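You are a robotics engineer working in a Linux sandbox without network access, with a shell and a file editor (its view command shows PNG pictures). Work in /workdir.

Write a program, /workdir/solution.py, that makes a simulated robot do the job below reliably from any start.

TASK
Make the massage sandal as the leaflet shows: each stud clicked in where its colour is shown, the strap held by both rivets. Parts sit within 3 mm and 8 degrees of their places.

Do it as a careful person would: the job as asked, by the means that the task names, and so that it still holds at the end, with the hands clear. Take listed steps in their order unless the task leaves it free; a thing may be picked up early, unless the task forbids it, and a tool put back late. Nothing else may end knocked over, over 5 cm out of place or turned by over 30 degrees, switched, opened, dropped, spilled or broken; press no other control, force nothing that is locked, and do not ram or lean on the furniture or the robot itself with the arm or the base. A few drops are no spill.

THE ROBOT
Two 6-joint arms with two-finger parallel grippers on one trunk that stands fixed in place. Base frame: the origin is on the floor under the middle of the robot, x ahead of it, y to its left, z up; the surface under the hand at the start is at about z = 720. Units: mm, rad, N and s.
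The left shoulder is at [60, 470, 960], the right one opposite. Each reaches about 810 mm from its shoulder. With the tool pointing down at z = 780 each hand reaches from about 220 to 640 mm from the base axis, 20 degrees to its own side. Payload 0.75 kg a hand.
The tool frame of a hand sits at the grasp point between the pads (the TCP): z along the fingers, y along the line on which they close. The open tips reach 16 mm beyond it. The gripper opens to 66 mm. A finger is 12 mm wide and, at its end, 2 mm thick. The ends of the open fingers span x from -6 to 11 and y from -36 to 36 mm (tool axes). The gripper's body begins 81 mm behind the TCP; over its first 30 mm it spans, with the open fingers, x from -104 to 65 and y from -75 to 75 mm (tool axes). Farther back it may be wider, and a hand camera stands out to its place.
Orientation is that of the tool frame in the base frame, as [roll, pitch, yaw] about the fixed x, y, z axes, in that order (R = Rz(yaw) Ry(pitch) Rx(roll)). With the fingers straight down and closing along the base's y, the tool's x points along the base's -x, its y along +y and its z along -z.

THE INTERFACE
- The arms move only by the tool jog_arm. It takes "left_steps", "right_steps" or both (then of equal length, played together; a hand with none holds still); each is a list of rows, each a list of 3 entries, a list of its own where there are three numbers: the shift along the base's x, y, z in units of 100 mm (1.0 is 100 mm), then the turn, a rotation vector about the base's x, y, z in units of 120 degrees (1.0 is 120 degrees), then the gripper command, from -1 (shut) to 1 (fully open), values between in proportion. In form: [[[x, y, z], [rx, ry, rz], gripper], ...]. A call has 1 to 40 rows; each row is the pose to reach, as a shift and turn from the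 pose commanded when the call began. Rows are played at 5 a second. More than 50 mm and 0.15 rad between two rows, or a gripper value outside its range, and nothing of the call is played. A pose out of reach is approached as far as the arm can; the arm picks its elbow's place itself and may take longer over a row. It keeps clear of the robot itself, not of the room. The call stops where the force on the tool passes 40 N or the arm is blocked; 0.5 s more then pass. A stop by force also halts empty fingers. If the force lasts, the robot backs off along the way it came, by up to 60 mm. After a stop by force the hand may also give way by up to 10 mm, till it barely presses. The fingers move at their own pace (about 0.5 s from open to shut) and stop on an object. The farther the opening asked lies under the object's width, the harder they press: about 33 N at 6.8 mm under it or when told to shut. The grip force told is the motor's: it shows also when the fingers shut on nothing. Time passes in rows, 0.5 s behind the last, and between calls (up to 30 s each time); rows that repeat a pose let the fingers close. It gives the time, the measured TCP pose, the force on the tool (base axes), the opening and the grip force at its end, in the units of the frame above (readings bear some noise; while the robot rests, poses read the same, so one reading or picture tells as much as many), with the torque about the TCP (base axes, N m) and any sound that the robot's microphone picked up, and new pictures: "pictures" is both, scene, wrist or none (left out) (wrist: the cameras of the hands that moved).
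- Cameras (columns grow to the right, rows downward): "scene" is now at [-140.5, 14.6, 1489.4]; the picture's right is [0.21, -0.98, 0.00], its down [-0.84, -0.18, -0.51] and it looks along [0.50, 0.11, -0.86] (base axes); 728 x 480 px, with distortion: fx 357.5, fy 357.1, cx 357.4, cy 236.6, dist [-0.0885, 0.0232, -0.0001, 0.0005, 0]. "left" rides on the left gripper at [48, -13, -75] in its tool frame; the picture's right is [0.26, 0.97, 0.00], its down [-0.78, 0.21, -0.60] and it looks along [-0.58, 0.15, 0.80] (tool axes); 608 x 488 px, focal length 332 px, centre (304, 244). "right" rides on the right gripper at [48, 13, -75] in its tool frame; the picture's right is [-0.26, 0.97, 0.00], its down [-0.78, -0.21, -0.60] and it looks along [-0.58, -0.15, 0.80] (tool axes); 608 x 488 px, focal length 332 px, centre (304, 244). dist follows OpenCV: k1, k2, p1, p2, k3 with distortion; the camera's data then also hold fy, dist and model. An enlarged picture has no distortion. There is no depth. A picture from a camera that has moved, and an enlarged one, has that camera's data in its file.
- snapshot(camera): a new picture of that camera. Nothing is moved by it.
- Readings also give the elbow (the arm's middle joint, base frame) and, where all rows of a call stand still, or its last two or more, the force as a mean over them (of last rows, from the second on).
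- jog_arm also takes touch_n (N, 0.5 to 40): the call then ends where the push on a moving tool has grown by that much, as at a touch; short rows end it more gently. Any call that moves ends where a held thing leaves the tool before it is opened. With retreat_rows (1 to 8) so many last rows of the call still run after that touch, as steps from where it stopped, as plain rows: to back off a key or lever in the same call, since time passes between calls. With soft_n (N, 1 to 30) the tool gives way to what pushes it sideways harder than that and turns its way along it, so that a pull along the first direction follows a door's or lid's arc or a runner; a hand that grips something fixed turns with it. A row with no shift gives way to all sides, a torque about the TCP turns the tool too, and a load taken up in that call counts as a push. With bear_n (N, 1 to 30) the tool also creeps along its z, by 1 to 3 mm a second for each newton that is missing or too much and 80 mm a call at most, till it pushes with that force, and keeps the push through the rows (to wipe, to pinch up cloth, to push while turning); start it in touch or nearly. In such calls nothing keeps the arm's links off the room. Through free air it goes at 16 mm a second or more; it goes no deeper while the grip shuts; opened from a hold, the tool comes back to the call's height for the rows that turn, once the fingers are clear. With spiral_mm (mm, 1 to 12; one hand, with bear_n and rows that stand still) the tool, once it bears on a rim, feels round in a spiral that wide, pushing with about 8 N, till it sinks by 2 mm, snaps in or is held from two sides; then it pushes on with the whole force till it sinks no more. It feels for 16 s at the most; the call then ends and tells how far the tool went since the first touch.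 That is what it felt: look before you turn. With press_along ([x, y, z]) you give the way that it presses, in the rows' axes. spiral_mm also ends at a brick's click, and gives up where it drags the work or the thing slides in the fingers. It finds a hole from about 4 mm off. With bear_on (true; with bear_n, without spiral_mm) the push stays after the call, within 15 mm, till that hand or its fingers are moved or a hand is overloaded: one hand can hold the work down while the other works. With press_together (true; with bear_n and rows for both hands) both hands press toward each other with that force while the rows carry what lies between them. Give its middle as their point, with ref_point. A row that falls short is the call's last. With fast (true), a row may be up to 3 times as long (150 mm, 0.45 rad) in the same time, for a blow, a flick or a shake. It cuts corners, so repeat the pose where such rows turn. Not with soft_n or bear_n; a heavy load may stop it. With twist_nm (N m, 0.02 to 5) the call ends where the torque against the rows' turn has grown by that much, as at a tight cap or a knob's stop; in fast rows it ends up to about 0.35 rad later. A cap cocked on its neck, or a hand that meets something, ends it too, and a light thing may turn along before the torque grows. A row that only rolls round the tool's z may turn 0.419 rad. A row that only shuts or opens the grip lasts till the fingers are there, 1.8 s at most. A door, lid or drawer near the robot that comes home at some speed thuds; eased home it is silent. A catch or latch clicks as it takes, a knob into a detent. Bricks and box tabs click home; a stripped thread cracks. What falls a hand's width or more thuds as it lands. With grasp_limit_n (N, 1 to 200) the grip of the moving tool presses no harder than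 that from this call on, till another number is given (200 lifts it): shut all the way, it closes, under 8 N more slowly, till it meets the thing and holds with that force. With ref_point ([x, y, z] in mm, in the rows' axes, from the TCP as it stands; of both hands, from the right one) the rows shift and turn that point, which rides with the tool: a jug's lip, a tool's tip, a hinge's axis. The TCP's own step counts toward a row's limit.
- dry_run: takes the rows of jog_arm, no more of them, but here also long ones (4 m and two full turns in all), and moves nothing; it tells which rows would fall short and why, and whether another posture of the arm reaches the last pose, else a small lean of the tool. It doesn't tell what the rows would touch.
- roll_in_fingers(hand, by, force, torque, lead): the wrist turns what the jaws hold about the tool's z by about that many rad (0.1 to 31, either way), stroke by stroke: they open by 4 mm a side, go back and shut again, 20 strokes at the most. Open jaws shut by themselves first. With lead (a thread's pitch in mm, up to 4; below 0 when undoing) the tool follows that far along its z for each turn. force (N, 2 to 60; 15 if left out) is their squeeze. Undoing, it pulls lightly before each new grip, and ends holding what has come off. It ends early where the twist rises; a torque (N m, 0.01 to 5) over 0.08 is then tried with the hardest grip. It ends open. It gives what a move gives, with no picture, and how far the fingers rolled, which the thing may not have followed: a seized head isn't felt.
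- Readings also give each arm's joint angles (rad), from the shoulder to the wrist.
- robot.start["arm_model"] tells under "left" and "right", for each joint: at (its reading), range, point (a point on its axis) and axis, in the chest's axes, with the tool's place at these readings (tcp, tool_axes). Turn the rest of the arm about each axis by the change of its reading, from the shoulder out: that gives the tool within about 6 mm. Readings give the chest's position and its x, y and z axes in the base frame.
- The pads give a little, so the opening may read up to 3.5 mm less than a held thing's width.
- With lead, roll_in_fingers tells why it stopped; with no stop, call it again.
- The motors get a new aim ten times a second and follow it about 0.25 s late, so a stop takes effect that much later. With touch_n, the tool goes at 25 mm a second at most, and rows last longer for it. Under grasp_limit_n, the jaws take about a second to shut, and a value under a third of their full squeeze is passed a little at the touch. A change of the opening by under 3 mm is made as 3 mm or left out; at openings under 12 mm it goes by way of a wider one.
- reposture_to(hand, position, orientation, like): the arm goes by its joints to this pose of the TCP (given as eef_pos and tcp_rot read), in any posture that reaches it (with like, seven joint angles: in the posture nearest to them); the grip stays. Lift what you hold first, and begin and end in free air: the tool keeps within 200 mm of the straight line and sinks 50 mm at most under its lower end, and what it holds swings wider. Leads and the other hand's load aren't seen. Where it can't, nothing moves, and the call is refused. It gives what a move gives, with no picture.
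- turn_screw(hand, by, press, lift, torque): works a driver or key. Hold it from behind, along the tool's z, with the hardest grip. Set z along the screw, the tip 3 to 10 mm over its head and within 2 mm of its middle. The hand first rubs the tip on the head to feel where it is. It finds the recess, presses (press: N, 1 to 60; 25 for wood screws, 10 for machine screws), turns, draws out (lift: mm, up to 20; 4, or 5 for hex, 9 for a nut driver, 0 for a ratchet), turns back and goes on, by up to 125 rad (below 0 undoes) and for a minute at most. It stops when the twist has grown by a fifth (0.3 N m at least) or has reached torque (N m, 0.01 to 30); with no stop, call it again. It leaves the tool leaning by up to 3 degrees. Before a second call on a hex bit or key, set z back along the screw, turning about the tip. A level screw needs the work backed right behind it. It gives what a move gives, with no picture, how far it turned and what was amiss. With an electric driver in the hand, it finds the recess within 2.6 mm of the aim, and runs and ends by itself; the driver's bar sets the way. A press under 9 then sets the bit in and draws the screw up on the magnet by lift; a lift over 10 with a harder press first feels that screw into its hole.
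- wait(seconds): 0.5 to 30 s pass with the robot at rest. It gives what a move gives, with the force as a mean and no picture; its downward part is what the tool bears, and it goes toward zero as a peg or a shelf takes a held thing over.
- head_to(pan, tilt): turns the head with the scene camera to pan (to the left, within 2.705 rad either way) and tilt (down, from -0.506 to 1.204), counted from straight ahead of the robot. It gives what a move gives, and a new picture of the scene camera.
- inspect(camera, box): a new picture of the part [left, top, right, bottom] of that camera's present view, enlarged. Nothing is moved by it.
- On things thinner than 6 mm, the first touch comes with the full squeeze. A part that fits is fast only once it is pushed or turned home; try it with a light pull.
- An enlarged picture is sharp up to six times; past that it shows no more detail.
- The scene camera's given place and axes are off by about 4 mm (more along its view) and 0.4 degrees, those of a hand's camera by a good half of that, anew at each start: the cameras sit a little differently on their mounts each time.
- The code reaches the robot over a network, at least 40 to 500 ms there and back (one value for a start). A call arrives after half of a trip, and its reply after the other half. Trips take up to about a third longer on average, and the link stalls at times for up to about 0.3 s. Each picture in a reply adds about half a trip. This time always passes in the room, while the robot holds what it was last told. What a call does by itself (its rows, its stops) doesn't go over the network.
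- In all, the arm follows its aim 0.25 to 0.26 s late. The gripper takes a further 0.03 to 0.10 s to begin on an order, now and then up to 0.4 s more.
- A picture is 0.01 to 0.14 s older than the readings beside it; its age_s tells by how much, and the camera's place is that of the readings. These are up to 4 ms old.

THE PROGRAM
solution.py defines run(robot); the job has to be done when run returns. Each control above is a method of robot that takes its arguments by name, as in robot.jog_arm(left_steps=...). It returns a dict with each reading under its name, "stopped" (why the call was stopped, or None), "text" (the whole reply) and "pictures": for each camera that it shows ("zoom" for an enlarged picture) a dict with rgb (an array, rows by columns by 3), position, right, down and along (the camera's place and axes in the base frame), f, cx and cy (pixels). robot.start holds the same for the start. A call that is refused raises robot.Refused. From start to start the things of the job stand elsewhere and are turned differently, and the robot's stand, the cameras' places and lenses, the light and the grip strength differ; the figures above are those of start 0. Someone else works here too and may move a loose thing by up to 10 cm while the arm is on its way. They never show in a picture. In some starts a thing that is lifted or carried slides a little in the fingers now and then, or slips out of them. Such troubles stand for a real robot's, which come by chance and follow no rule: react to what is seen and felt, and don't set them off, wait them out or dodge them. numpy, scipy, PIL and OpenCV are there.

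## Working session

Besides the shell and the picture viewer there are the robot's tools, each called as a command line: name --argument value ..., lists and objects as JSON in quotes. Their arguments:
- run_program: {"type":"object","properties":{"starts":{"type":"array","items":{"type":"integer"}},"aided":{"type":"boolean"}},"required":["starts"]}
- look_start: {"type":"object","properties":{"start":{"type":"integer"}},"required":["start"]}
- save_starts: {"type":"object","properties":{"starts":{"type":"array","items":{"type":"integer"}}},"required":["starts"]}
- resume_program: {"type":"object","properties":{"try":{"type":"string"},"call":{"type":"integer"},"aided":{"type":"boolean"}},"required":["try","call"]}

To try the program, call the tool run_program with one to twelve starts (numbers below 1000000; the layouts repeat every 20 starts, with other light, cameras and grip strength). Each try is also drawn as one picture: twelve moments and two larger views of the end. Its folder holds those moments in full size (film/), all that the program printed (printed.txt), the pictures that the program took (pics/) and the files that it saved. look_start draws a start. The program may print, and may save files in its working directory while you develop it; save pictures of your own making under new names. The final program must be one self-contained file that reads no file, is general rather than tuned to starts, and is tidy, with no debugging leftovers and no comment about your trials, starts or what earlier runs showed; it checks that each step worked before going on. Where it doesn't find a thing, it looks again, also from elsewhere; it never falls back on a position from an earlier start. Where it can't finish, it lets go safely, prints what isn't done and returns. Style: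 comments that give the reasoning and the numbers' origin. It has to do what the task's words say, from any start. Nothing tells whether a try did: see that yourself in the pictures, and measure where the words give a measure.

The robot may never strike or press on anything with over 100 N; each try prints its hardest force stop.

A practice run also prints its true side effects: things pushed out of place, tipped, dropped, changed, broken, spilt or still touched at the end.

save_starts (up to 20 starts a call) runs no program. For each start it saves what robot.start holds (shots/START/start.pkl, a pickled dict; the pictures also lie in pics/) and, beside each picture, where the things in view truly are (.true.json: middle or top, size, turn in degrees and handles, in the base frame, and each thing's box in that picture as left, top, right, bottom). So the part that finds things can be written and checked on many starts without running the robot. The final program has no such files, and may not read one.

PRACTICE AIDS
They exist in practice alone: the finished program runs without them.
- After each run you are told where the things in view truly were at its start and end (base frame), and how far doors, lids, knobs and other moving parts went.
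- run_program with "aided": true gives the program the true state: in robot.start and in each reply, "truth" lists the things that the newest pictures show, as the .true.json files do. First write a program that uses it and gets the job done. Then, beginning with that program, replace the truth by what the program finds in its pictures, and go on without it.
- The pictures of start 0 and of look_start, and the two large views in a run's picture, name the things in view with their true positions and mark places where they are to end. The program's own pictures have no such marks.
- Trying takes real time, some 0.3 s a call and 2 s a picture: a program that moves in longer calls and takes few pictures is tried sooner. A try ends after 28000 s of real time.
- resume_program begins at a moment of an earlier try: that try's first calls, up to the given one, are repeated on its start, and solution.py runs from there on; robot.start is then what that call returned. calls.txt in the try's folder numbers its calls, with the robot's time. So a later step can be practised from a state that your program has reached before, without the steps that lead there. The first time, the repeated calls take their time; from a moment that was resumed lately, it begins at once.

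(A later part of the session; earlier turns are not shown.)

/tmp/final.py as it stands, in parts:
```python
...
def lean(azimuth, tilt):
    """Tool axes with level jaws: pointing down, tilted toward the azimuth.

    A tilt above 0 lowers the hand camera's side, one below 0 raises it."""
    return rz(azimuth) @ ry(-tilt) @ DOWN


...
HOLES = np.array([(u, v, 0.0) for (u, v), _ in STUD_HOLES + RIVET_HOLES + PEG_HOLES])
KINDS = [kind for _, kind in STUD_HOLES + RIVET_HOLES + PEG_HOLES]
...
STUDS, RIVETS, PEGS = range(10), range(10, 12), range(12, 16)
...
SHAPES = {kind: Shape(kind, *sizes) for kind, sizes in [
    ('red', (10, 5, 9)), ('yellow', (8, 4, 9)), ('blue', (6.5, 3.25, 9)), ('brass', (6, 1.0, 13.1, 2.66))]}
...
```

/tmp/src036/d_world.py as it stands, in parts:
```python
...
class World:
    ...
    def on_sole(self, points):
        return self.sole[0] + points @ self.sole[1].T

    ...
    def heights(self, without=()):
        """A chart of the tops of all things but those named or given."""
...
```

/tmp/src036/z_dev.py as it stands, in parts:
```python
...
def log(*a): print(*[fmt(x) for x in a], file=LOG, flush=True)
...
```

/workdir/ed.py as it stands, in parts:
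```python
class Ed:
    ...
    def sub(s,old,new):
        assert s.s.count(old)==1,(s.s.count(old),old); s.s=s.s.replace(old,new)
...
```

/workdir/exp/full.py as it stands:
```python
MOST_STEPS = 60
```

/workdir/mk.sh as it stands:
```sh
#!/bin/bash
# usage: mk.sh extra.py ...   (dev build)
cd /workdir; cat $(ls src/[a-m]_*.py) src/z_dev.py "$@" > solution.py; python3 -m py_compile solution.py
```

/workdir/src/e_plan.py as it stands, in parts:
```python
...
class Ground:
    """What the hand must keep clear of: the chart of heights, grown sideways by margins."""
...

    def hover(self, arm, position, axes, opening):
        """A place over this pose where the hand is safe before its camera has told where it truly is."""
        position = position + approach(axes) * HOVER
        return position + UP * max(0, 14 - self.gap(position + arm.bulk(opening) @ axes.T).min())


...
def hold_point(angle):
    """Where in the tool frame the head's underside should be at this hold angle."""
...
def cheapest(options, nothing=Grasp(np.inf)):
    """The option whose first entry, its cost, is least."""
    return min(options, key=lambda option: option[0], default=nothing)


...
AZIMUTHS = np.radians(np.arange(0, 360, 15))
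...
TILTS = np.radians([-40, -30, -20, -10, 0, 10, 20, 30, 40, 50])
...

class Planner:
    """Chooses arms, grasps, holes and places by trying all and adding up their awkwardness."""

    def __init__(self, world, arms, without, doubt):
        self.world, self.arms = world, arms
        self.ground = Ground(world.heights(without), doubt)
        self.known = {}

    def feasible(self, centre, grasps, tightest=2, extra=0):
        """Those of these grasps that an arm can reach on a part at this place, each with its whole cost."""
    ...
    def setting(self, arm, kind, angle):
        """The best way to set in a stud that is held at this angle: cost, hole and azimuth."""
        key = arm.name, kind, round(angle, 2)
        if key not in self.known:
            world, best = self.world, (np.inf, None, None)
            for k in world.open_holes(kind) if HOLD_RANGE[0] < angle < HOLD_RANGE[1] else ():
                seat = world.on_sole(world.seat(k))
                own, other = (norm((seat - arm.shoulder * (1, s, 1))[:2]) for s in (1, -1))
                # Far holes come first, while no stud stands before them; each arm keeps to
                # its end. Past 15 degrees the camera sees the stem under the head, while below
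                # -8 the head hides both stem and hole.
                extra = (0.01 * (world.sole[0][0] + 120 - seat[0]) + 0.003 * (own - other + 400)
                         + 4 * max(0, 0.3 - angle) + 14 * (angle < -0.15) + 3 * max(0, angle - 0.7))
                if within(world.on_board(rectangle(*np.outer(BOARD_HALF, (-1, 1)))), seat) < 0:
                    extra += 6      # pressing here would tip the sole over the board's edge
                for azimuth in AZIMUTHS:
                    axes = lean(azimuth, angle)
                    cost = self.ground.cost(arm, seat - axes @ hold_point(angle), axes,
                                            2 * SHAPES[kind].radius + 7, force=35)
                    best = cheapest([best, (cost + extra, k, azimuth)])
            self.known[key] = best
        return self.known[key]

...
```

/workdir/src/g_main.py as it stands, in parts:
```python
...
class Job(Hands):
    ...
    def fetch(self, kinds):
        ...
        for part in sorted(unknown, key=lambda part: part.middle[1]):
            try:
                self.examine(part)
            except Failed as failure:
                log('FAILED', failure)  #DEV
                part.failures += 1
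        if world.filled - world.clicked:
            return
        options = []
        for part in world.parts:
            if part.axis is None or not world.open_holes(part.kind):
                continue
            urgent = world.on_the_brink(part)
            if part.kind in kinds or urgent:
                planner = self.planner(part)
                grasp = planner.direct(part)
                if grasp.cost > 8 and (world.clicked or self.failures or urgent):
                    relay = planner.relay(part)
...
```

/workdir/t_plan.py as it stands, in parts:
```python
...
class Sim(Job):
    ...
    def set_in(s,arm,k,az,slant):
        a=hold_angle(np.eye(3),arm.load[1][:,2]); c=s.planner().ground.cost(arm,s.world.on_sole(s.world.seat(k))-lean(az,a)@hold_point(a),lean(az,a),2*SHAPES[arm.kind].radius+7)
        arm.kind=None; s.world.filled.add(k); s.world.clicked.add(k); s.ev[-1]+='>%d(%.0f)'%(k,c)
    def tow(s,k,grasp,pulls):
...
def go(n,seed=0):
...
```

```bash
cd /workdir; cat src/d_world.py
```

```text
# ---------------------------------------------------------------- what is where
class Chart:
    """A grid over the table, seen from above; rows run along x."""

    corner, cell, shape = np.array([120.0, -900.0]), 2.0, (380, 900)
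    points = np.stack(np.meshgrid(corner[0] + cell * np.arange(shape[0]),
                                  corner[1] + cell * np.arange(shape[1]), indexing='ij'), -1)

    @classmethod
    def index(cls, points):
        cells = np.clip(np.rint((points[..., :2] - cls.corner) / cls.cell), 0, np.array(cls.shape) - 1).astype(int)
        return cells[..., 0], cells[..., 1]

    @classmethod
    def fill(cls, image, polygon, value):
        corners = (polygon[:, 1::-1] - cls.corner[::-1]) / cls.cell
        return cv2.fillPoly(image, [np.int32(corners * 16)], float(value), shift=4)

    @classmethod
    def of(cls, view, image, z):
        """An image of the view's size, laid out on the grid as if all in it were at height z."""
        pixels = view.project(np.dstack([cls.points, np.full(cls.shape, z)]))
        return view.sample(pixels, image) * view.inside(pixels)

    @classmethod
    def best_fit(cls, image, polygons, yaws, allowed):
        """Where a pattern of (polygon, weight) agrees best with the image: score, place and yaw."""
        best = (-np.inf,)
        reach = int(max(norm(polygon[:, :2]).max() for polygon, _ in polygons) / cls.cell) + 1
        padded = np.pad(image, reach).astype(np.float32)
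        for yaw in yaws:
            pattern = np.zeros((2 * reach + 1,) * 2, np.float32)
            for polygon, weight in polygons:
                cv2.fillPoly(pattern, [np.int32(((polygon @ rz(yaw).T)[:, 1::-1] / cls.cell + reach) * 16)],
                             float(weight), shift=4)
            score = np.where(allowed, cv2.matchTemplate(padded, pattern, cv2.TM_CCORR), -np.inf)
            cell = np.unravel_index(score.argmax(), cls.shape)
            best = max(best, (score[cell] / pattern.clip(0).sum(), cls.points[cell], yaw), key=lambda b: b[0])
        return best


def plan_of(points):
    """The convex outline of points as seen from above."""
    return points[cv2.convexHull(points[:, :2].astype(np.float32), returnPoints=False)[:, 0]]


def rectangle(xs, ys):
    return plan_of(box(xs, ys, (0,)))


def within(polygon, point):
    """How far a point lies inside a polygon, seen from above (outside: below 0)."""
    return cv2.pointPolygonTest(polygon[:, :2].astype(np.float32), (float(point[0]), float(point[1])), True)


class Part:
    """A stud or rivet. The scene camera tells on which ray it is, a hand camera how it rests."""

    def __init__(self, kind, middle, ray, level):
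        self.kind, self.middle, self.ray, self.level = kind, middle, ray, level
        self.centre = self.axis = None
        self.failures = 0

    @property
    def shape(self):
        return SHAPES[self.kind]

    def rest(self, axis, level, sunk=0.0):
        """Moves the head's middle along the ray to the height that this way of resting gives."""
        inward = axis * self.shape.height * 0.45
        z = level + self.shape.rest_height(axis) - sunk - inward[2]
        self.middle = self.middle + self.ray * (z - self.middle[2]) / self.ray[2]
        self.centre, self.axis, self.level = self.middle + inward, axis, level
        return self

    def solids(self):
        if self.axis is None:       # it may stand or lie, with its stem any way
            return [self.middle + CIRCLE * (self.shape.radius + 6) + UP * 12]
        return self.shape.at(self.centre, self.axis)


# Three enlarged pictures show the board and the table round it: their middles and the y that each is for.
TILES = [(np.array([30, y, BOARD]), low, high) for y, low, high in ((-300, -640, -150), (0, -150, 150), (300, 150, 640))]


class World:
    """The kit as the scene camera sees it."""

    def __init__(self, link):
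        self.link = link
        self.board = self.sole = self.strap = None      # poses: place and axes
        self.parts = []                                 # the loose ones
        self.filled, self.clicked = set(), set()        # numbers of holes
        self.strap_seated = False
        self.stranded = False                           # no way was found from any part to its hole
        self.missed = []                                # the tool's poses at grips that failed
        self.pan = self.wide = None                     # of the head, and its whole view
        self.nearer = np.zeros(3)                       # how far the scene camera is off its given place

    # -------------------------------------------------------- the model
    def on_board(self, points):
        return self.board[0] + points @ self.board[1].T

    def on_sole(self, points):
        return self.sole[0] + points @ self.sole[1].T

    @staticmethod
    def seat(k):
        """Where the head's underside rests at hole k, in the sole frame."""
        return HOLES[k] + UP * (FOOT if k in RIVETS else 0)

    def seated_part(self, k):
        return Part(KINDS[k], self.on_sole(self.seat(k) + UP * 5), -UP, SOLE).rest(
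            -UP, self.on_sole(self.seat(k))[2], SHAPES[KINDS[k]].stem)

    def studs_in(self):
        return set(STUDS) <= self.clicked

    def open_holes(self, kind=None):
        return [k for k in (*STUDS, *RIVETS) if k not in self.filled and kind in (None, KINDS[k])]

    def marks(self):
        """What a picture of the sole shows: rows for match_spots and pieces for trace."""
        rows, pieces = [], []
        for k, kind in enumerate(KINDS):
            if k in self.filled:
                shape = SHAPES[kind]
                rows.append((*self.seat(k) + UP * shape.height * 0.46, shape.radius * 1.03,
                             COLOURS.index(kind.replace('brass', 'yellow'))))
                lift = 0 if k in self.clicked else 1
                pieces.append(Piece(shape.at(self.seat(k) + UP * lift, -UP)[0], kind))
            elif k in STUDS or not self.strap_seated:
                rows.append((*HOLES[k], HOLE_RADII[k], 0))
                pieces.append(self.rim(k))
            elif k in RIVETS:
                pieces.append(self.rim(k))
        return np.array(rows), pieces + [Piece(piece.points, None) for piece in STRAP[:16]] * self.strap_seated

    def rim(self, k):
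        """The rim of hole k, or of the hole in the lug over it."""
        if k in RIVETS and self.strap_seated:
            return Piece(self.seat(k) + CIRCLE * LUG_HOLE, 'dark', solid=False)
        return Piece(HOLES[k] + CIRCLE * HOLE_RADII[k], 'dark', solid=False)

    def level_under(self, point, on_wood):
        if on_wood:
            return SOLE if within(self.on_sole(SOLE_EDGE), point) > -12 else RACK
        return BOARD if np.all(np.abs((point - self.board[0]) @ self.board[1])[:2] < BOARD_HALF + 3) else TABLE

    def on_the_brink(self, part):
        """Whether a part lies so near the board's front edge that a jolt could roll it off to the floor."""
        return (part.level == BOARD and abs(part.axis[2]) < 0.5
                and (part.middle - self.board[0]) @ self.board[1][:, 0] < 10 - BOARD_HALF[0])

    def heights(self, without=()):
        """A chart of the tops of all things but those named or given."""
        chart = np.full(Chart.shape, TABLE, np.float32)
        for xs, ys, height in CLUTTER:
            Chart.fill(chart, self.on_board(rectangle(xs, ys)), TABLE + height)
        chart[Chart.points[..., 0] < PLINTH_FRONT] = PLINTH_TOP
        for part in self.parts:     # where a part lies, there is no clutter
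            Chart.fill(chart, part.middle + CIRCLE * 30, TABLE)
        Chart.fill(chart, self.on_board(rectangle(*np.outer(BOARD_HALF, (-1, 1)))), BOARD)
        solids = [self.on_board(rack) for rack in RACKS]
        solids += [points for part in self.parts if part not in without for points in part.solids()]
        if 'sole' not in without:
            Chart.fill(chart, self.on_sole(SOLE_EDGE), SOLE)
            solids += [self.seated_part(k).solids()[0] for k in self.filled if k not in without]
        if self.strap is not None and 'strap' not in without and not (self.strap_seated and 'sole' in without):
            solids += [piece.at(*self.strap) for piece in STRAP]
        for points in sorted(solids, key=lambda points: points[:, 2].max()):
            top = Chart.fill(np.zeros_like(chart), plan_of(points), points[:, 2].max())
            np.maximum(chart, top, out=chart)
        return chart

    # -------------------------------------------------------- looking
    def aim_head(self, pan):
        """At this tilt the board, 0.95 m off, is in the middle of the picture."""
        if pan != self.pan:
            self.pan, self.wide = pan, View(self.link.call('head_to', pan=pan, tilt=0.8)['pictures']['scene'])

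    def zoom(self, point, width):
        reply = self.link.call('inspect', camera='scene', box=self.wide.zoom_box(point, width))
        return View(reply['pictures']['zoom'], -self.nearer)

    def survey(self, doubt=0):
        """Finds everything anew. The arms must be out of the way."""
        view = self.zoom(np.array([450.0, 0, BOARD]) if self.board is None else self.board[0] + UP * BOARD, 1300)
        self.find_board(view)
        tiles = [self.zoom(self.on_board(middle), 600) for middle, _, _ in TILES]
        self.fit_board(tiles[::2], [view, *tiles])
        self.find_sole(view)
        self.strap_seated = bool(self.filled & set(RIVETS)) or self.studs_in() and self.strap_sits()
        if self.strap_seated:
            self.strap = self.sole
        else:
            self.find_strap(view, doubt)
        self.find_parts(tiles)

    def find_board(self, view):
        """By its two wooden racks and its wooden margin, with grey round them."""
        half = np.outer(BOARD_HALF, (-1, 1))
        pattern = [(rectangle(*half) - (15, 0, 0), 0.7), (rectangle(*half * 0.97) - (15, 0, 0), 0)]
        for rack in RACKS:
            middle = rack.mean(0)
            pattern += [(middle + (plan_of(rack) - middle) * 1.45, -0.8), (plan_of(rack) - (7, 0, 0), 0),
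                        (plan_of(rack), 1)]
        score, place, yaw = Chart.best_fit(Chart.of(view, view.mask('wood'), RACK), pattern,
                                           np.radians(np.arange(-8, 8.1, 1)), Chart.points[..., 0] < 600)
        if score < 0.3:
            raise Failed('the board is not in sight')
        self.board = np.r_[place, 0], rz(yaw)

    def fit_board(self, ends, views):
        """More exactly by the free holes of the racks. Their spacing also tells the camera's true distance."""
        seen = [view.on_level(spot[:2], RACK) for view in ends for spot in find_holes(view, 15) if spot[2] < 6]
        seen, middle = np.reshape(seen, (-1, 1, 3)), self.board[0] + UP * RACK
        spots, holes = np.nonzero(norm(seen - self.on_board(RACK_HOLES)) < 12)

        def residuals(x):
            position, axes = shifted(self.board, self.board[0], x[:6])
            return (position + RACK_HOLES[holes] @ axes.T * (1 + x[6]) - seen[spots, 0])[:, :2].ravel() / 0.5

        x, misses = solve(residuals, np.zeros(7), np.array([3, 3, 1e-3, 1e-6, 1e-6, 0.01, 0.01]))
        self.board, step = shifted(self.board, self.board[0], x[:6]), (middle - views[0].origin) * x[6]
        self.nearer = self.nearer + step
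        for view in views:
            view.origin = view.origin + step
        log('board', len(spots), self.board[0], np.degrees(azimuth_of(self.board[1][:, 0])), self.nearer, np.abs(misses).max(initial=0) / 2)  #DEV

    def find_sole(self, view):
        """By its outline, and then exactly by its holes and studs."""
        wood = view.mask('wood').astype(np.uint8)
        for rack in RACKS:
            Hull(view, self.on_board(rack)).paint(wood, value=0)
        pattern = [(SOLE_EDGE * (1.15, 1.4, 0), -0.7), (SOLE_EDGE * (1.04, 1.12, 0), 0), (SOLE_EDGE, 1)]
        chart, near = Chart.of(view, wood, SOLE - 10), norm(Chart.points - self.board[0][:2]) < 260
        score, place, yaw = Chart.best_fit(chart, pattern, np.radians(np.arange(0, 180, 6)), near)
        if score < 0.25:
            raise Failed('the sole is not in sight')
        # The outline does not tell heel from toe for sure; the holes do.
        self.fit_sole(np.zeros(3), np.r_[place, SOLE], (yaw, yaw + np.pi), 12, 5)

    def fit_sole(self, local, point, yaws, leeway, least):
        """By at least so many marks, given how it may be turned and, within leeway, where one of its points is."""
        poses = [(point - rz(yaw) @ local, rz(yaw)) for yaw in yaws]
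        middle = np.mean([position for position, _ in poses], 0)
        view = self.zoom(middle, 400)
        spots = find_spots(view, 2 * int(6 * view.scale(middle)) + 1)
        spots = spots[norm(view.on_level(spots[:, :2], SOLE) - middle) < 160]
        pose, seen = max((match_spots(view, spots, self.marks()[0], pose, point, (leeway, leeway, 1, 0.02, 0.03, 0.1))
                          for pose in poses), key=lambda match: len(match[1]))
        log('sole', len(seen), len(spots), pose[0], np.degrees(turn_vector(pose[1])), truth(self.link, 'sole', middle))  #DEV
        if len(seen) < least:
            dump('nosole', view, dots=spots)  #DEV
            raise Failed('the holes of the sole are not in sight')
        self.sole = view.on_level(view.project(pose[0]), SOLE), rz(azimuth_of(pose[1][:, 0]))

    def strap_sits(self):
        """Whether the strap's outline is just where it is with all pegs in their holes."""
        view = self.zoom(self.on_sole(STRAP_MIDDLE), 220)
        pose, shown, good = trace([view], STRAP, self.sole, self.on_sole(STRAP_MIDDLE), (3, 3, 1, 0.04, 0.04, 0.04),
                                  reaches=(3, 2, 1))
        # Its distance is told too poorly to count. A peg beside its hole shows at least 4 mm off.
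        off = norm(view.project(pose[0] + HOLES[PEGS] @ pose[1].T) - view.project(self.on_sole(HOLES[PEGS])))
        off = off.max() / view.scale(pose[0])
        dump('sits %.2f %.1f' % (good.sum() / shown.sum(), off), view)  #DEV
        return bool(good.sum() > 0.3 * shown.sum() and off < 3)

    def find_strap(self, wide, doubt=0):
        """Tries the darkest places of its size in turn, beginning where it last was."""
        allowed = Chart.fill(np.zeros(Chart.shape, np.float32), self.on_board(rectangle((-165, 200), (-620, 620))), 1)
        for xs, ys, _ in CLUTTER:
            Chart.fill(allowed, self.on_board(rectangle(xs, ys)), 0)
        board = self.on_board(box(range(-120, 121, 20), range(-300, 301, 20), (BOARD,)))
        grey = np.median(wide.sample(wide.project(board)[None]).max(2))
        dark = cv2.GaussianBlur(Chart.of(wide, darkness(wide, grey), BOARD + 25) * allowed, (0, 0), 20 / Chart.cell)
        if self.strap is not None:
            dark[norm(Chart.points - self.strap[0][:2]) < 80] *= 2
        for _ in range(3):
            middle = np.r_[Chart.points[np.unravel_index(dark.argmax(), Chart.shape)], BOARD + 25]
            dark[norm(Chart.points - middle[:2]) < 70] = 0
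            view = self.zoom(middle, 320)
            # Upright, its true pose scores over 1 and a wrong one about 0. With no seam in sight,
            # a toppled pose scores about 0.7 even if it is wrong, so that is tried last.
            # While things go wrong, the bar between the two is moved to and fro.
            bar = (0.6, 0.6, 0.1, 0.9)[doubt % 4]
            score, pose = search_strap(view, darkness(view, grey), middle, self.strap, False)
            if score < bar:
                score, pose = max((score, pose), search_strap(view, darkness(view, grey), middle, self.strap, True),
                                  key=lambda found: found[0])
            dump('strap %.2f' % score, view, [p.at(*pose) for p in STRAP[-4:]])  #DEV
            if score > min(bar, 0.4):
                self.strap = self.dropped(view, *pose)
                log('strap', self.strap[0] + self.strap[1] @ [22.2, 0, 26], np.degrees(turn_vector(self.strap[1])), truth(self.link, 'strap', middle))  #DEV
                return
        self.strap = None

    def dropped(self, view, position, axes):
        """The strap's size tells its distance less well than the height of what it rests on does."""
        ground, middle = self.heights(['strap', *self.parts]), position + axes @ STRAP_MIDDLE
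        points = np.concatenate([piece.at(position, axes) for piece in STRAP])
        for z in np.arange(SOLE + 80, TABLE, -0.5):
            shift = view.on_level(view.project(middle), z) - middle
            if np.any(points[:, 2] + shift[2] < ground[Chart.index(points + shift)] - 1.5):
                break
        return position + shift, axes

    def find_parts(self, tiles):
        """Finds the loose studs and rivets, and those that stand in the sole."""
        found = []
        for view, (middle, low, high) in zip(tiles, TILES):
            scale = view.scale(self.on_board(middle))
            for colour in ('red', 'yellow', 'blue'):
                for blob in find_blobs(view, colour, scale):
                    local = (view.on_level(blob.middle, BOARD + 10) - self.board[0]) @ self.board[1]
                    if low <= local[1] < high and -190 < local[0] < 300:
                        found.append((blob, blob.kind(colour), local))
            dump('tile', view, dots=[(*b.middle, 14) for b, _, _ in found if b.view is view])  #DEV
        filled, loose = set(self.clicked), []
        for blob, kind, local in found:
            view, shape = blob.view, SHAPES[kind]
            holes = {k for k in self.filled if TINTS[KINDS[k]] == TINTS[kind] and norm(
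                view.on_level(blob.middle, SOLE + self.seat(k)[2] + 6)[:2] - self.on_sole(HOLES[k])[:2]) < 8}
            if holes:
                filled |= holes
                continue
            low = view.on_level(blob.middle, BOARD + 9)
            rack_top = view.on_level(blob.middle, RACK + 6)
            if within(self.on_sole(SOLE_EDGE), low) > -3:
                level = SOLE
            elif (norm(self.on_board(RACK_HOLES)[:, :2] - rack_top[:2]).min() < 9
                  or max(within(plan_of(self.on_board(rack)), low) for rack in RACKS) > 0):
                level = RACK
            else:
                level = self.level_under(low, False)
            middle = view.on_level(blob.middle, level + 9)
            # Clutter has these colours too, but seldom a stud's outline, and it lies off the board.
            likeness = max(blob.overlap(shape, blob.align(shape, axis, view.depth(middle), 40), axis)
                           for axis in resting_axes()[:26:2])
            doubt = 1 - likeness + np.maximum(np.abs(local[:2]) - BOARD_HALF, 0).max() / 600
            # What is known of a part holds as long as it has not moved.
            same = [part for part in self.parts if TINTS[part.kind] == TINTS[kind]
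                    and norm(view.project(part.middle) - blob.middle) < 2 * blob.scale]
            loose.append((doubt, same[0] if same else Part(kind, middle, view.ray(blob.middle), level)))
        loose = [part for doubt, part in sorted(loose, key=lambda p: p[0]) if doubt < 0.62]
        self.filled, self.parts = filled, []
        for kinds in (('red',), ('blue',), ('yellow', 'brass')):
            self.parts += [part for part in loose if part.kind in kinds][:sum(len(self.open_holes(k)) for k in kinds)]
        log('parts', [(p.kind[:2], *p.middle.astype(int).tolist()) for p in self.parts], 'filled', self.filled)  #DEV


def darkness(view, grey):
    """From 0 to 1: how much darker than the board's grey each place is. The strap is half as bright."""
    return np.clip((0.85 - cv2.GaussianBlur(view.rgb.max(2), (0, 0), 0.8) / grey) / 0.3, 0, 1)


def search_strap(view, dark, middle, known, toppled):
    """The strap within 45 mm of this place: how well its outline and seams fit, and its pose."""
    scale = 0.7 if toppled else 1.2     # px a mm in the search
    shrink, reach, size = scale / view.scale(middle), int(45 * scale), int(85 * scale)
    corner = np.rint(view.project(middle) * shrink).astype(int) - size
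    to_seams = cv2.distanceTransform(1 - ridges(view, view.scale(middle)), cv2.DIST_L2, 3) / view.scale(middle)
    image = cv2.resize(np.dstack([dark, np.exp(-(to_seams / 2) ** 2)]), None, fx=shrink, fy=shrink, interpolation=cv2.INTER_AREA)
    image = cv2.warpAffine(np.float32(image), np.c_[np.eye(2), reach - corner], (2 * (reach + size) + 1,) * 2)

    def fit(axes):
        """How well, at its best place, the strap at these axes stands out dark with bright seams; and that pose."""
        position = middle - axes @ STRAP_MIDDLE
        shape, seams = np.zeros((2, 2 * size + 1, 2 * size + 1), np.float32)
        for piece in STRAP:
            pixels = view.project(piece.at(position, axes)) * shrink - corner
            cv2.fillConvexPoly(shape, cv2.convexHull(np.int32(pixels * 16)), 1, shift=4)
        pixels = view.project(position + STITCHES.reshape(-1, 3)[facing(view, (position, axes))] @ axes.T) * shrink - corner
        seams[tuple(np.rint(pixels).astype(int).T[::-1])] = 12 * scale ** 2     # a stitch counts as 12 square mm
        score = cv2.matchTemplate(image, np.dstack([shape - cv2.GaussianBlur(shape, (0, 0), 5 * scale) * 0.85, seams]), cv2.TM_CCORR)
        shift = (np.array(np.unravel_index(score.argmax(), score.shape))[::-1] - reach) / shrink
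        return (score.max() - 0.06 * shape.sum() - 0.3 * seams.sum(),
                position + view.on_level(view.project(middle) + shift, middle[2]) - middle, axes)

    def best(fits, count):
        """Front and back look much alike, so the best fits of several sorts are kept."""
        kept = []
        for found in sorted(fits, key=lambda found: -found[0]):
            if len(kept) < count and all(norm(turn_vector(found[2].T @ other[2])) > 0.5 for other in kept):
                kept.append(found)
        return kept

    def on_seams(pose, pivot, spread):
        """The pose that lays its stitches on the seams, and by how much those found outweigh those missed."""
        stitches = STITCHES.reshape(-1, 3)[facing(view, pose)]

        def residuals(x):
            position, axes = shifted(pose, pivot, x)
            return map_coordinates(to_seams, view.project(position + stitches @ axes.T).T[::-1], order=1, cval=9) / 0.4

        x, misses = solve(residuals, np.zeros(6), spread * min(1, 0.01 + (len(stitches) / 50) ** 2))
        return shifted(pose, pivot, x), (misses < 1.5).sum() - 0.6 * len(misses)

    def refine(pose):
        """The seams tell upright from toppled, and the lugs front from back."""
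        pivot = pose[0] + pose[1] @ STRAP_MIDDLE
        spread = np.array((4, 4, 4, 0.1, 0.1, 0.1) if toppled else (4, 4, 1, 0.04, 0.04, 0.08))
        pose = pose if toppled else on_seams(pose, pivot, spread)[0]
        for reaches in ((5, 3), (3, 2, 1))[not toppled:]:
            pose = trace([view], STRAP, pose, pivot, spread, reaches=reaches)[0]
        pose, stitches = on_seams(pose, pivot, spread)
        pose, shown, good = trace([view], STRAP, pose, pivot, spread / 5, reaches=(2, 1))
        return good.sum() / max(shown.sum(), 1) + stitches / 40 + (good - 0.3 * shown)[LUGS].sum() / 60, *pose

    def around(axes, step):
        return [turn(d) @ axes for d in np.r_[np.eye(3), -np.eye(3)] * step]

    # It rests on its pegs, or else on either edge, either side or its top.
    stances = [ry(1.5), ry(-1.25), turn((1.5, 0, 0)), turn((-1.5, 0, 0)), ry(2.95)] if toppled else [np.eye(3)]
    fits = [fit(rz(yaw) @ axes) for yaw in np.radians(np.arange(0, 360, 10)) for axes in stances]
    for step in (0.25, 0.15, 0.1) if toppled else ():       # it may be propped on something
        fits = [best([found, *map(fit, around(found[2], step))], 1)[0] for found in best(fits, 16)]
    poses = [found[1:] for found in best(fits, 8 if toppled else 3)]
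    if known is not None and (known[1][2, 2] < 0.85) == toppled and norm(known[0] + known[1] @ STRAP_MIDDLE - middle) < 55:
        poses.append(known)
    fits = [refine(pose) for pose in poses]
    for count in (4, 2) if toppled else ():                 # shadows mislead the first search, but not the edges
        fits += [refine((position + (axes - other) @ STRAP_MIDDLE, other))
                 for _, position, axes in best(fits, count) for other in around(axes, 0.25)]
    log('   strap fits', [(round(float(f[0]), 2), *np.degrees(turn_vector(f[2])).astype(int).tolist()) for f in best(fits, 4)])  #DEV
    score, *pose = max(best(fits, 1)[0], refine(best(fits, 1)[0][1:]), key=lambda found: found[0])
    return score, pose
```

```bash
cd /workdir; cat > /tmp/p1.py <<'E'
from ed import Ed
with Ed('src/d_world.py') as e:
    e.sub('''    def heights(self, without=()):
        """A chart of the tops of all things but those named or given."""''','''    def heights(self, without=(), later=()):
        """A chart of the tops of all things but those named or given, and of studs in the holes to be filled later."""''')
    e.sub("for k in self.filled if k not in without]","for k in {*self.filled, *later} if k not in without]")
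    e.sub("""        self.strap_seated = False
        self.stranded""","""        self.hemmed = set()                             # those that are better filled early
        self.strap_seated = False
        self.stranded""")
with Ed('src/e_plan.py') as e:
    e.sub("""    def hover(self, arm, position, axes, opening):""","""    def setting_cost(self, arm, seat, kind, azimuth, angle):
        \"\"\"The same for pressing home a part that is held at this angle, and letting it go.\"\"\"
        axes = lean(azimuth, angle)
        return self.cost(arm, seat - axes @ hold_point(angle), axes, 2 * SHAPES[kind].radius + 7, force=35)

    def hover(self, arm, position, axes, opening):""")
    e.sub("""                    axes = lean(azimuth, angle)
                    cost = self.ground.cost(arm, seat - axes @ hold_point(angle), axes,
                                            2 * SHAPES[kind].radius + 7, force=35)
                    best = cheapest([best, (cost + extra, k, azimuth)])
""","""                    best = cheapest([best, (self.ground.setting_cost(arm, seat, kind, azimuth, angle) + extra, k, azimuth)])
""")
    e.sub("+ 0.003 * (own - other + 400)\n","+ 0.003 * (own - other + 400) - 4 * (k in world.hemmed)\n")
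    e.sub("""class Planner:
""","""def hemmed_holes(world, arms):
    \"\"\"The open holes where a hand with a stud that lay flat will lack room once the other studs are in.\"\"\"
    ground = Ground(world.heights(['strap', *world.parts], STUDS), 0)
    return {k for k in set(STUDS) - world.filled
            if all(ground.setting_cost(arm, world.on_sole(HOLES[k]), KINDS[k], azimuth, 0.94 * TILTS[-1]) > 3
                   for arm in arms for azimuth in AZIMUTHS)}


class Planner:
""")
with Ed('src/g_main.py') as e:
    e.sub("""        options = []
        for part in world.parts:""","""        options, world.hemmed = [], hemmed_holes(world, self.arms) if world.clicked else set()
        log('hemmed', world.hemmed)  #DEV
        for part in world.parts:""")
E
PYTHONPATH=. python3 /tmp/p1.py; sed -i "s/s.ev\[-1\]+='>%d(%.0f)'%(k,c)/s.ev[-1]+='>%d(%.0f)%s'%(k,c,''.join('h%d'%h for h in s.world.hemmed))/" t_plan.py;  (python3 t_plan.py 1 3 6 2 1 5 > /tmp/o3.txt 2>&1 &) ; timeout 570 python3 t_plan.py 1 15 19 12 17 10 0 > /tmp/o4.txt 2>&1; cat /tmp/o3.txt /tmp/o4.txt
```

```text
3 12 Rbl+20>5(0) Rstrap>aside TOW(348,-187,-54|3) Rbl+90>lay TOW(344,-125,-56|1) Rbl+90>lay Rbl+50>2(0)h1h2 Rye+20>1(0)h1 Rre+20>7(0) Rye-70>lay Rye+50>8(0) Rre+20>3(0) Rye+30>6(0) Rye-110[stem r11 p10]>lay Rye+50>4(2) Lbl+100>lay Rbl+50>9(0) Lre+90>lay Lre+50>0(0) Rstrap>sole Rbr-110>lay Rbr+50>10(2) Rbr-110>lay Rbr+50>11(3) OK 91s
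6 12 Rye+30>4(1) TOW(464,-7,-49|14) Rstrap>aside TOW(405,-35,-45|2) Rye-90>lay Rye+50>8(0)h8h2 Lbl+20>2(0)h2 Rbl+20>9(0) Rre+20>7(0) Lre+20>3(0) Lre+20>0(0) Lye-90>lay Lye+50>1(0) Lye+110>lay Lye+50>6(1) Lbl-90>lay Lbl+50>5(3) Rstrap>sole Rbr+50>11(3) Rbr+40>10(4) OK 76s
2 12 Lye+20>1(0) Lstrap>aside TOW(370,7,-41|1) Rbl+20>9(0)h9h2h5 Lye+50>6(0)h2h5 Lbl-80>lay Lbl+50>5(0)h2h5 Rre+20>7(0)h2 Rye-50>lay Rye+50>8(0)h2 Lre+20>3(0)h2 Lre+20>0(0)h2 Lbl-60>lay Rbl+50>2(0)h2 Rye-140>lay Rye+50>4(2) Lstrap>aside Rstrap>sole Rbr+30>11(0) Rbr+90[head r0 p10]>lay Lbr+50>10(0) OK 57s
1 12 Rbl+20>9(0) Lstrap>aside TOW(364,0,-139|0) Lbl-90>lay Lbl+50>2(0)h1h2 Lye+20>1(0)h1 Lre+20>0(0) Lre+20>3(0) Lye-110>lay Lye+50>4(0) Lbl+20>5(0) Rre-90>lay Rre+50>7(0) Rye-90>lay Rye+50>6(1) Rye+90>lay Rye+50>8(inf) Lstrap>sole Rbr+120>lay Lbr+50>11(0) Rbr+110[stem r0 p10]>lay Lbr+50>10(2) OK 48s
5 12 Rbl+20>2(0) Rstrap>aside TOW(420,-67,-35|2) Rre+100>lay Rre+50>3(0)h9h3 Rye+26>8(0)h9 Rye+130>lay Rye+50>6(0)h9 Lbl-70>lay Rbl+50>9(0)h9 Lye+50>1(0) Lre+20>0(0) Lre+50>7(5) Lbl-90>lay Rbl+50>5(1) Lye-90[head r22 p6]>lay Rye+50>4(0) Rstrap>sole Rbr-100>lay Rbr+50>11(1) Rbr+80>lay Rbr+50>10(2) OK 61s
15 12 Rbl+30>5(0) Rstrap>aside TOW(414,-72,-43|1) Rre+20>7(0)h2h7 Lbl-90>lay Lbl+50>2(0)h2 Rye+90>lay Rye+50>8(0) Lye-80>lay Lye+50>1(0) Lre+20>3(0) Lbl-90>lay Rbl+50>9(0) Rye+60[head r0 p10]>lay Rye+50>4(0) Lye+80>lay Rye+50>6(2) Lre-134>lay Lre+50>0(0) Rstrap>sole Rbr+70>lay Rbr+50>10(1) Rbr+110[stem r-22 p5]>lay Rbr+50>11(1) OK 101s
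19 12 Lre+20>0(0) Rstrap>aside TOW(376,-28,-31|1) Lbl+50>5(0)h2h5h7 Rre+20>7(0)h2h7 Lye+50>1(0)h2 Rbl+20>2(0)h2 Lre+20>3(0) Rye-110>lay Rye+50>8(0) Rye+110>lay Rye+50>4(0) Lye-100[head r0 p10]>lay Lye+50>6(1) Lbl-50[head r0 p10]>lay Rbl+50>9(0) Rstrap>sole Rbr+30>11(0) Rbr+120[stem r0 p10]>lay Rbr+50>10(2) OK 62s
12 12 Lre+20>0(0) Lstrap>aside TOW(385,-89,10|2) Rbl+20>9(0)h1h3h9 Lre-90>lay Lre+50>3(0)h1h3 Rye+20>1(0)h1 Rre+20>7(0) Lbl-90>lay Rbl+50>5(0) Lye-100>lay Rye+50>8(0) Lbl+30>2(1) Lye-7[end r0 p10]>lay Rye+50>6(0) Rye+100[head r11 p10]>lay Rye+50>4(0) Lstrap>sole Rbr+20>10(0) Rbr+80>lay Rbr+50>11(0) OK 52s
17 12 Lye+20>1(0) Rstrap>aside TOW(388,-66,25|4) Rbl+30>9(0)h9 TOW(344,11,100|0) Rre+20>3(0)h2h3h5 Lbl+20>5(0)h2h5 Lbl+30>2(0)h2 Lre+20>7(0) Lre+30>0(1) Lye+70>lay Lye+50>8(0) Rye-114[stem r-10 p10]>lay Lye+50>6(2) Rye-90>lay Rye+50>4(inf) Rstrap>sole Rbr-120>lay Rbr+50>11(1) Rbr-50>lay Rbr+50>10(2) OK 37s
10 12 Lbl-100>lay Lbl+20>9(0) Lstrap>aside TOW(359,72,124|1) Lbl+50>2(0)h1h2 Rye-90>lay Rye+50>1(0)h1 Rre+20>0(0) Lre+20>3(0) Lre+20>7(0) Rbl+30>5(0) Lye-120>lay Lye+50>4(0) Rye-80[head r-11 p10]>lay Lye+50>8(0) Lye+130>lay Lye+50>6(0) Lstrap>sole Rbr+80>lay Rbr+50>11(2) Rbr+110[stem r0 p10]>lay Rbr+50>10(2) OK 42s
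0 12 Lre+30>3(0) TOW(422,90,-22|7) Lstrap>aside TOW(417,145,-38|3) Lbl+20>9(0)h9 Lbl+20>5(0) Lye+50>8(0) Lre-130>lay Lre+50>7(0) Lbl+40>2(0) Rye+40>6(3) Lye+140>lay Lye+50>1(0) Rye+80[head r-11 p10]>lay Lye+50>4(0) Rre+50>lay Lre+50>0(0) Lstrap>sole Rbr+70>lay Lbr+50>11(0) Rbr+50>lay Lbr+50>10(2) OK 50s
```

```bash
cd /workdir; ./mk.sh exp/full.py; rm -rf /tmp/src039; cp -r src /tmp/src039
```

```text
(no output)
```

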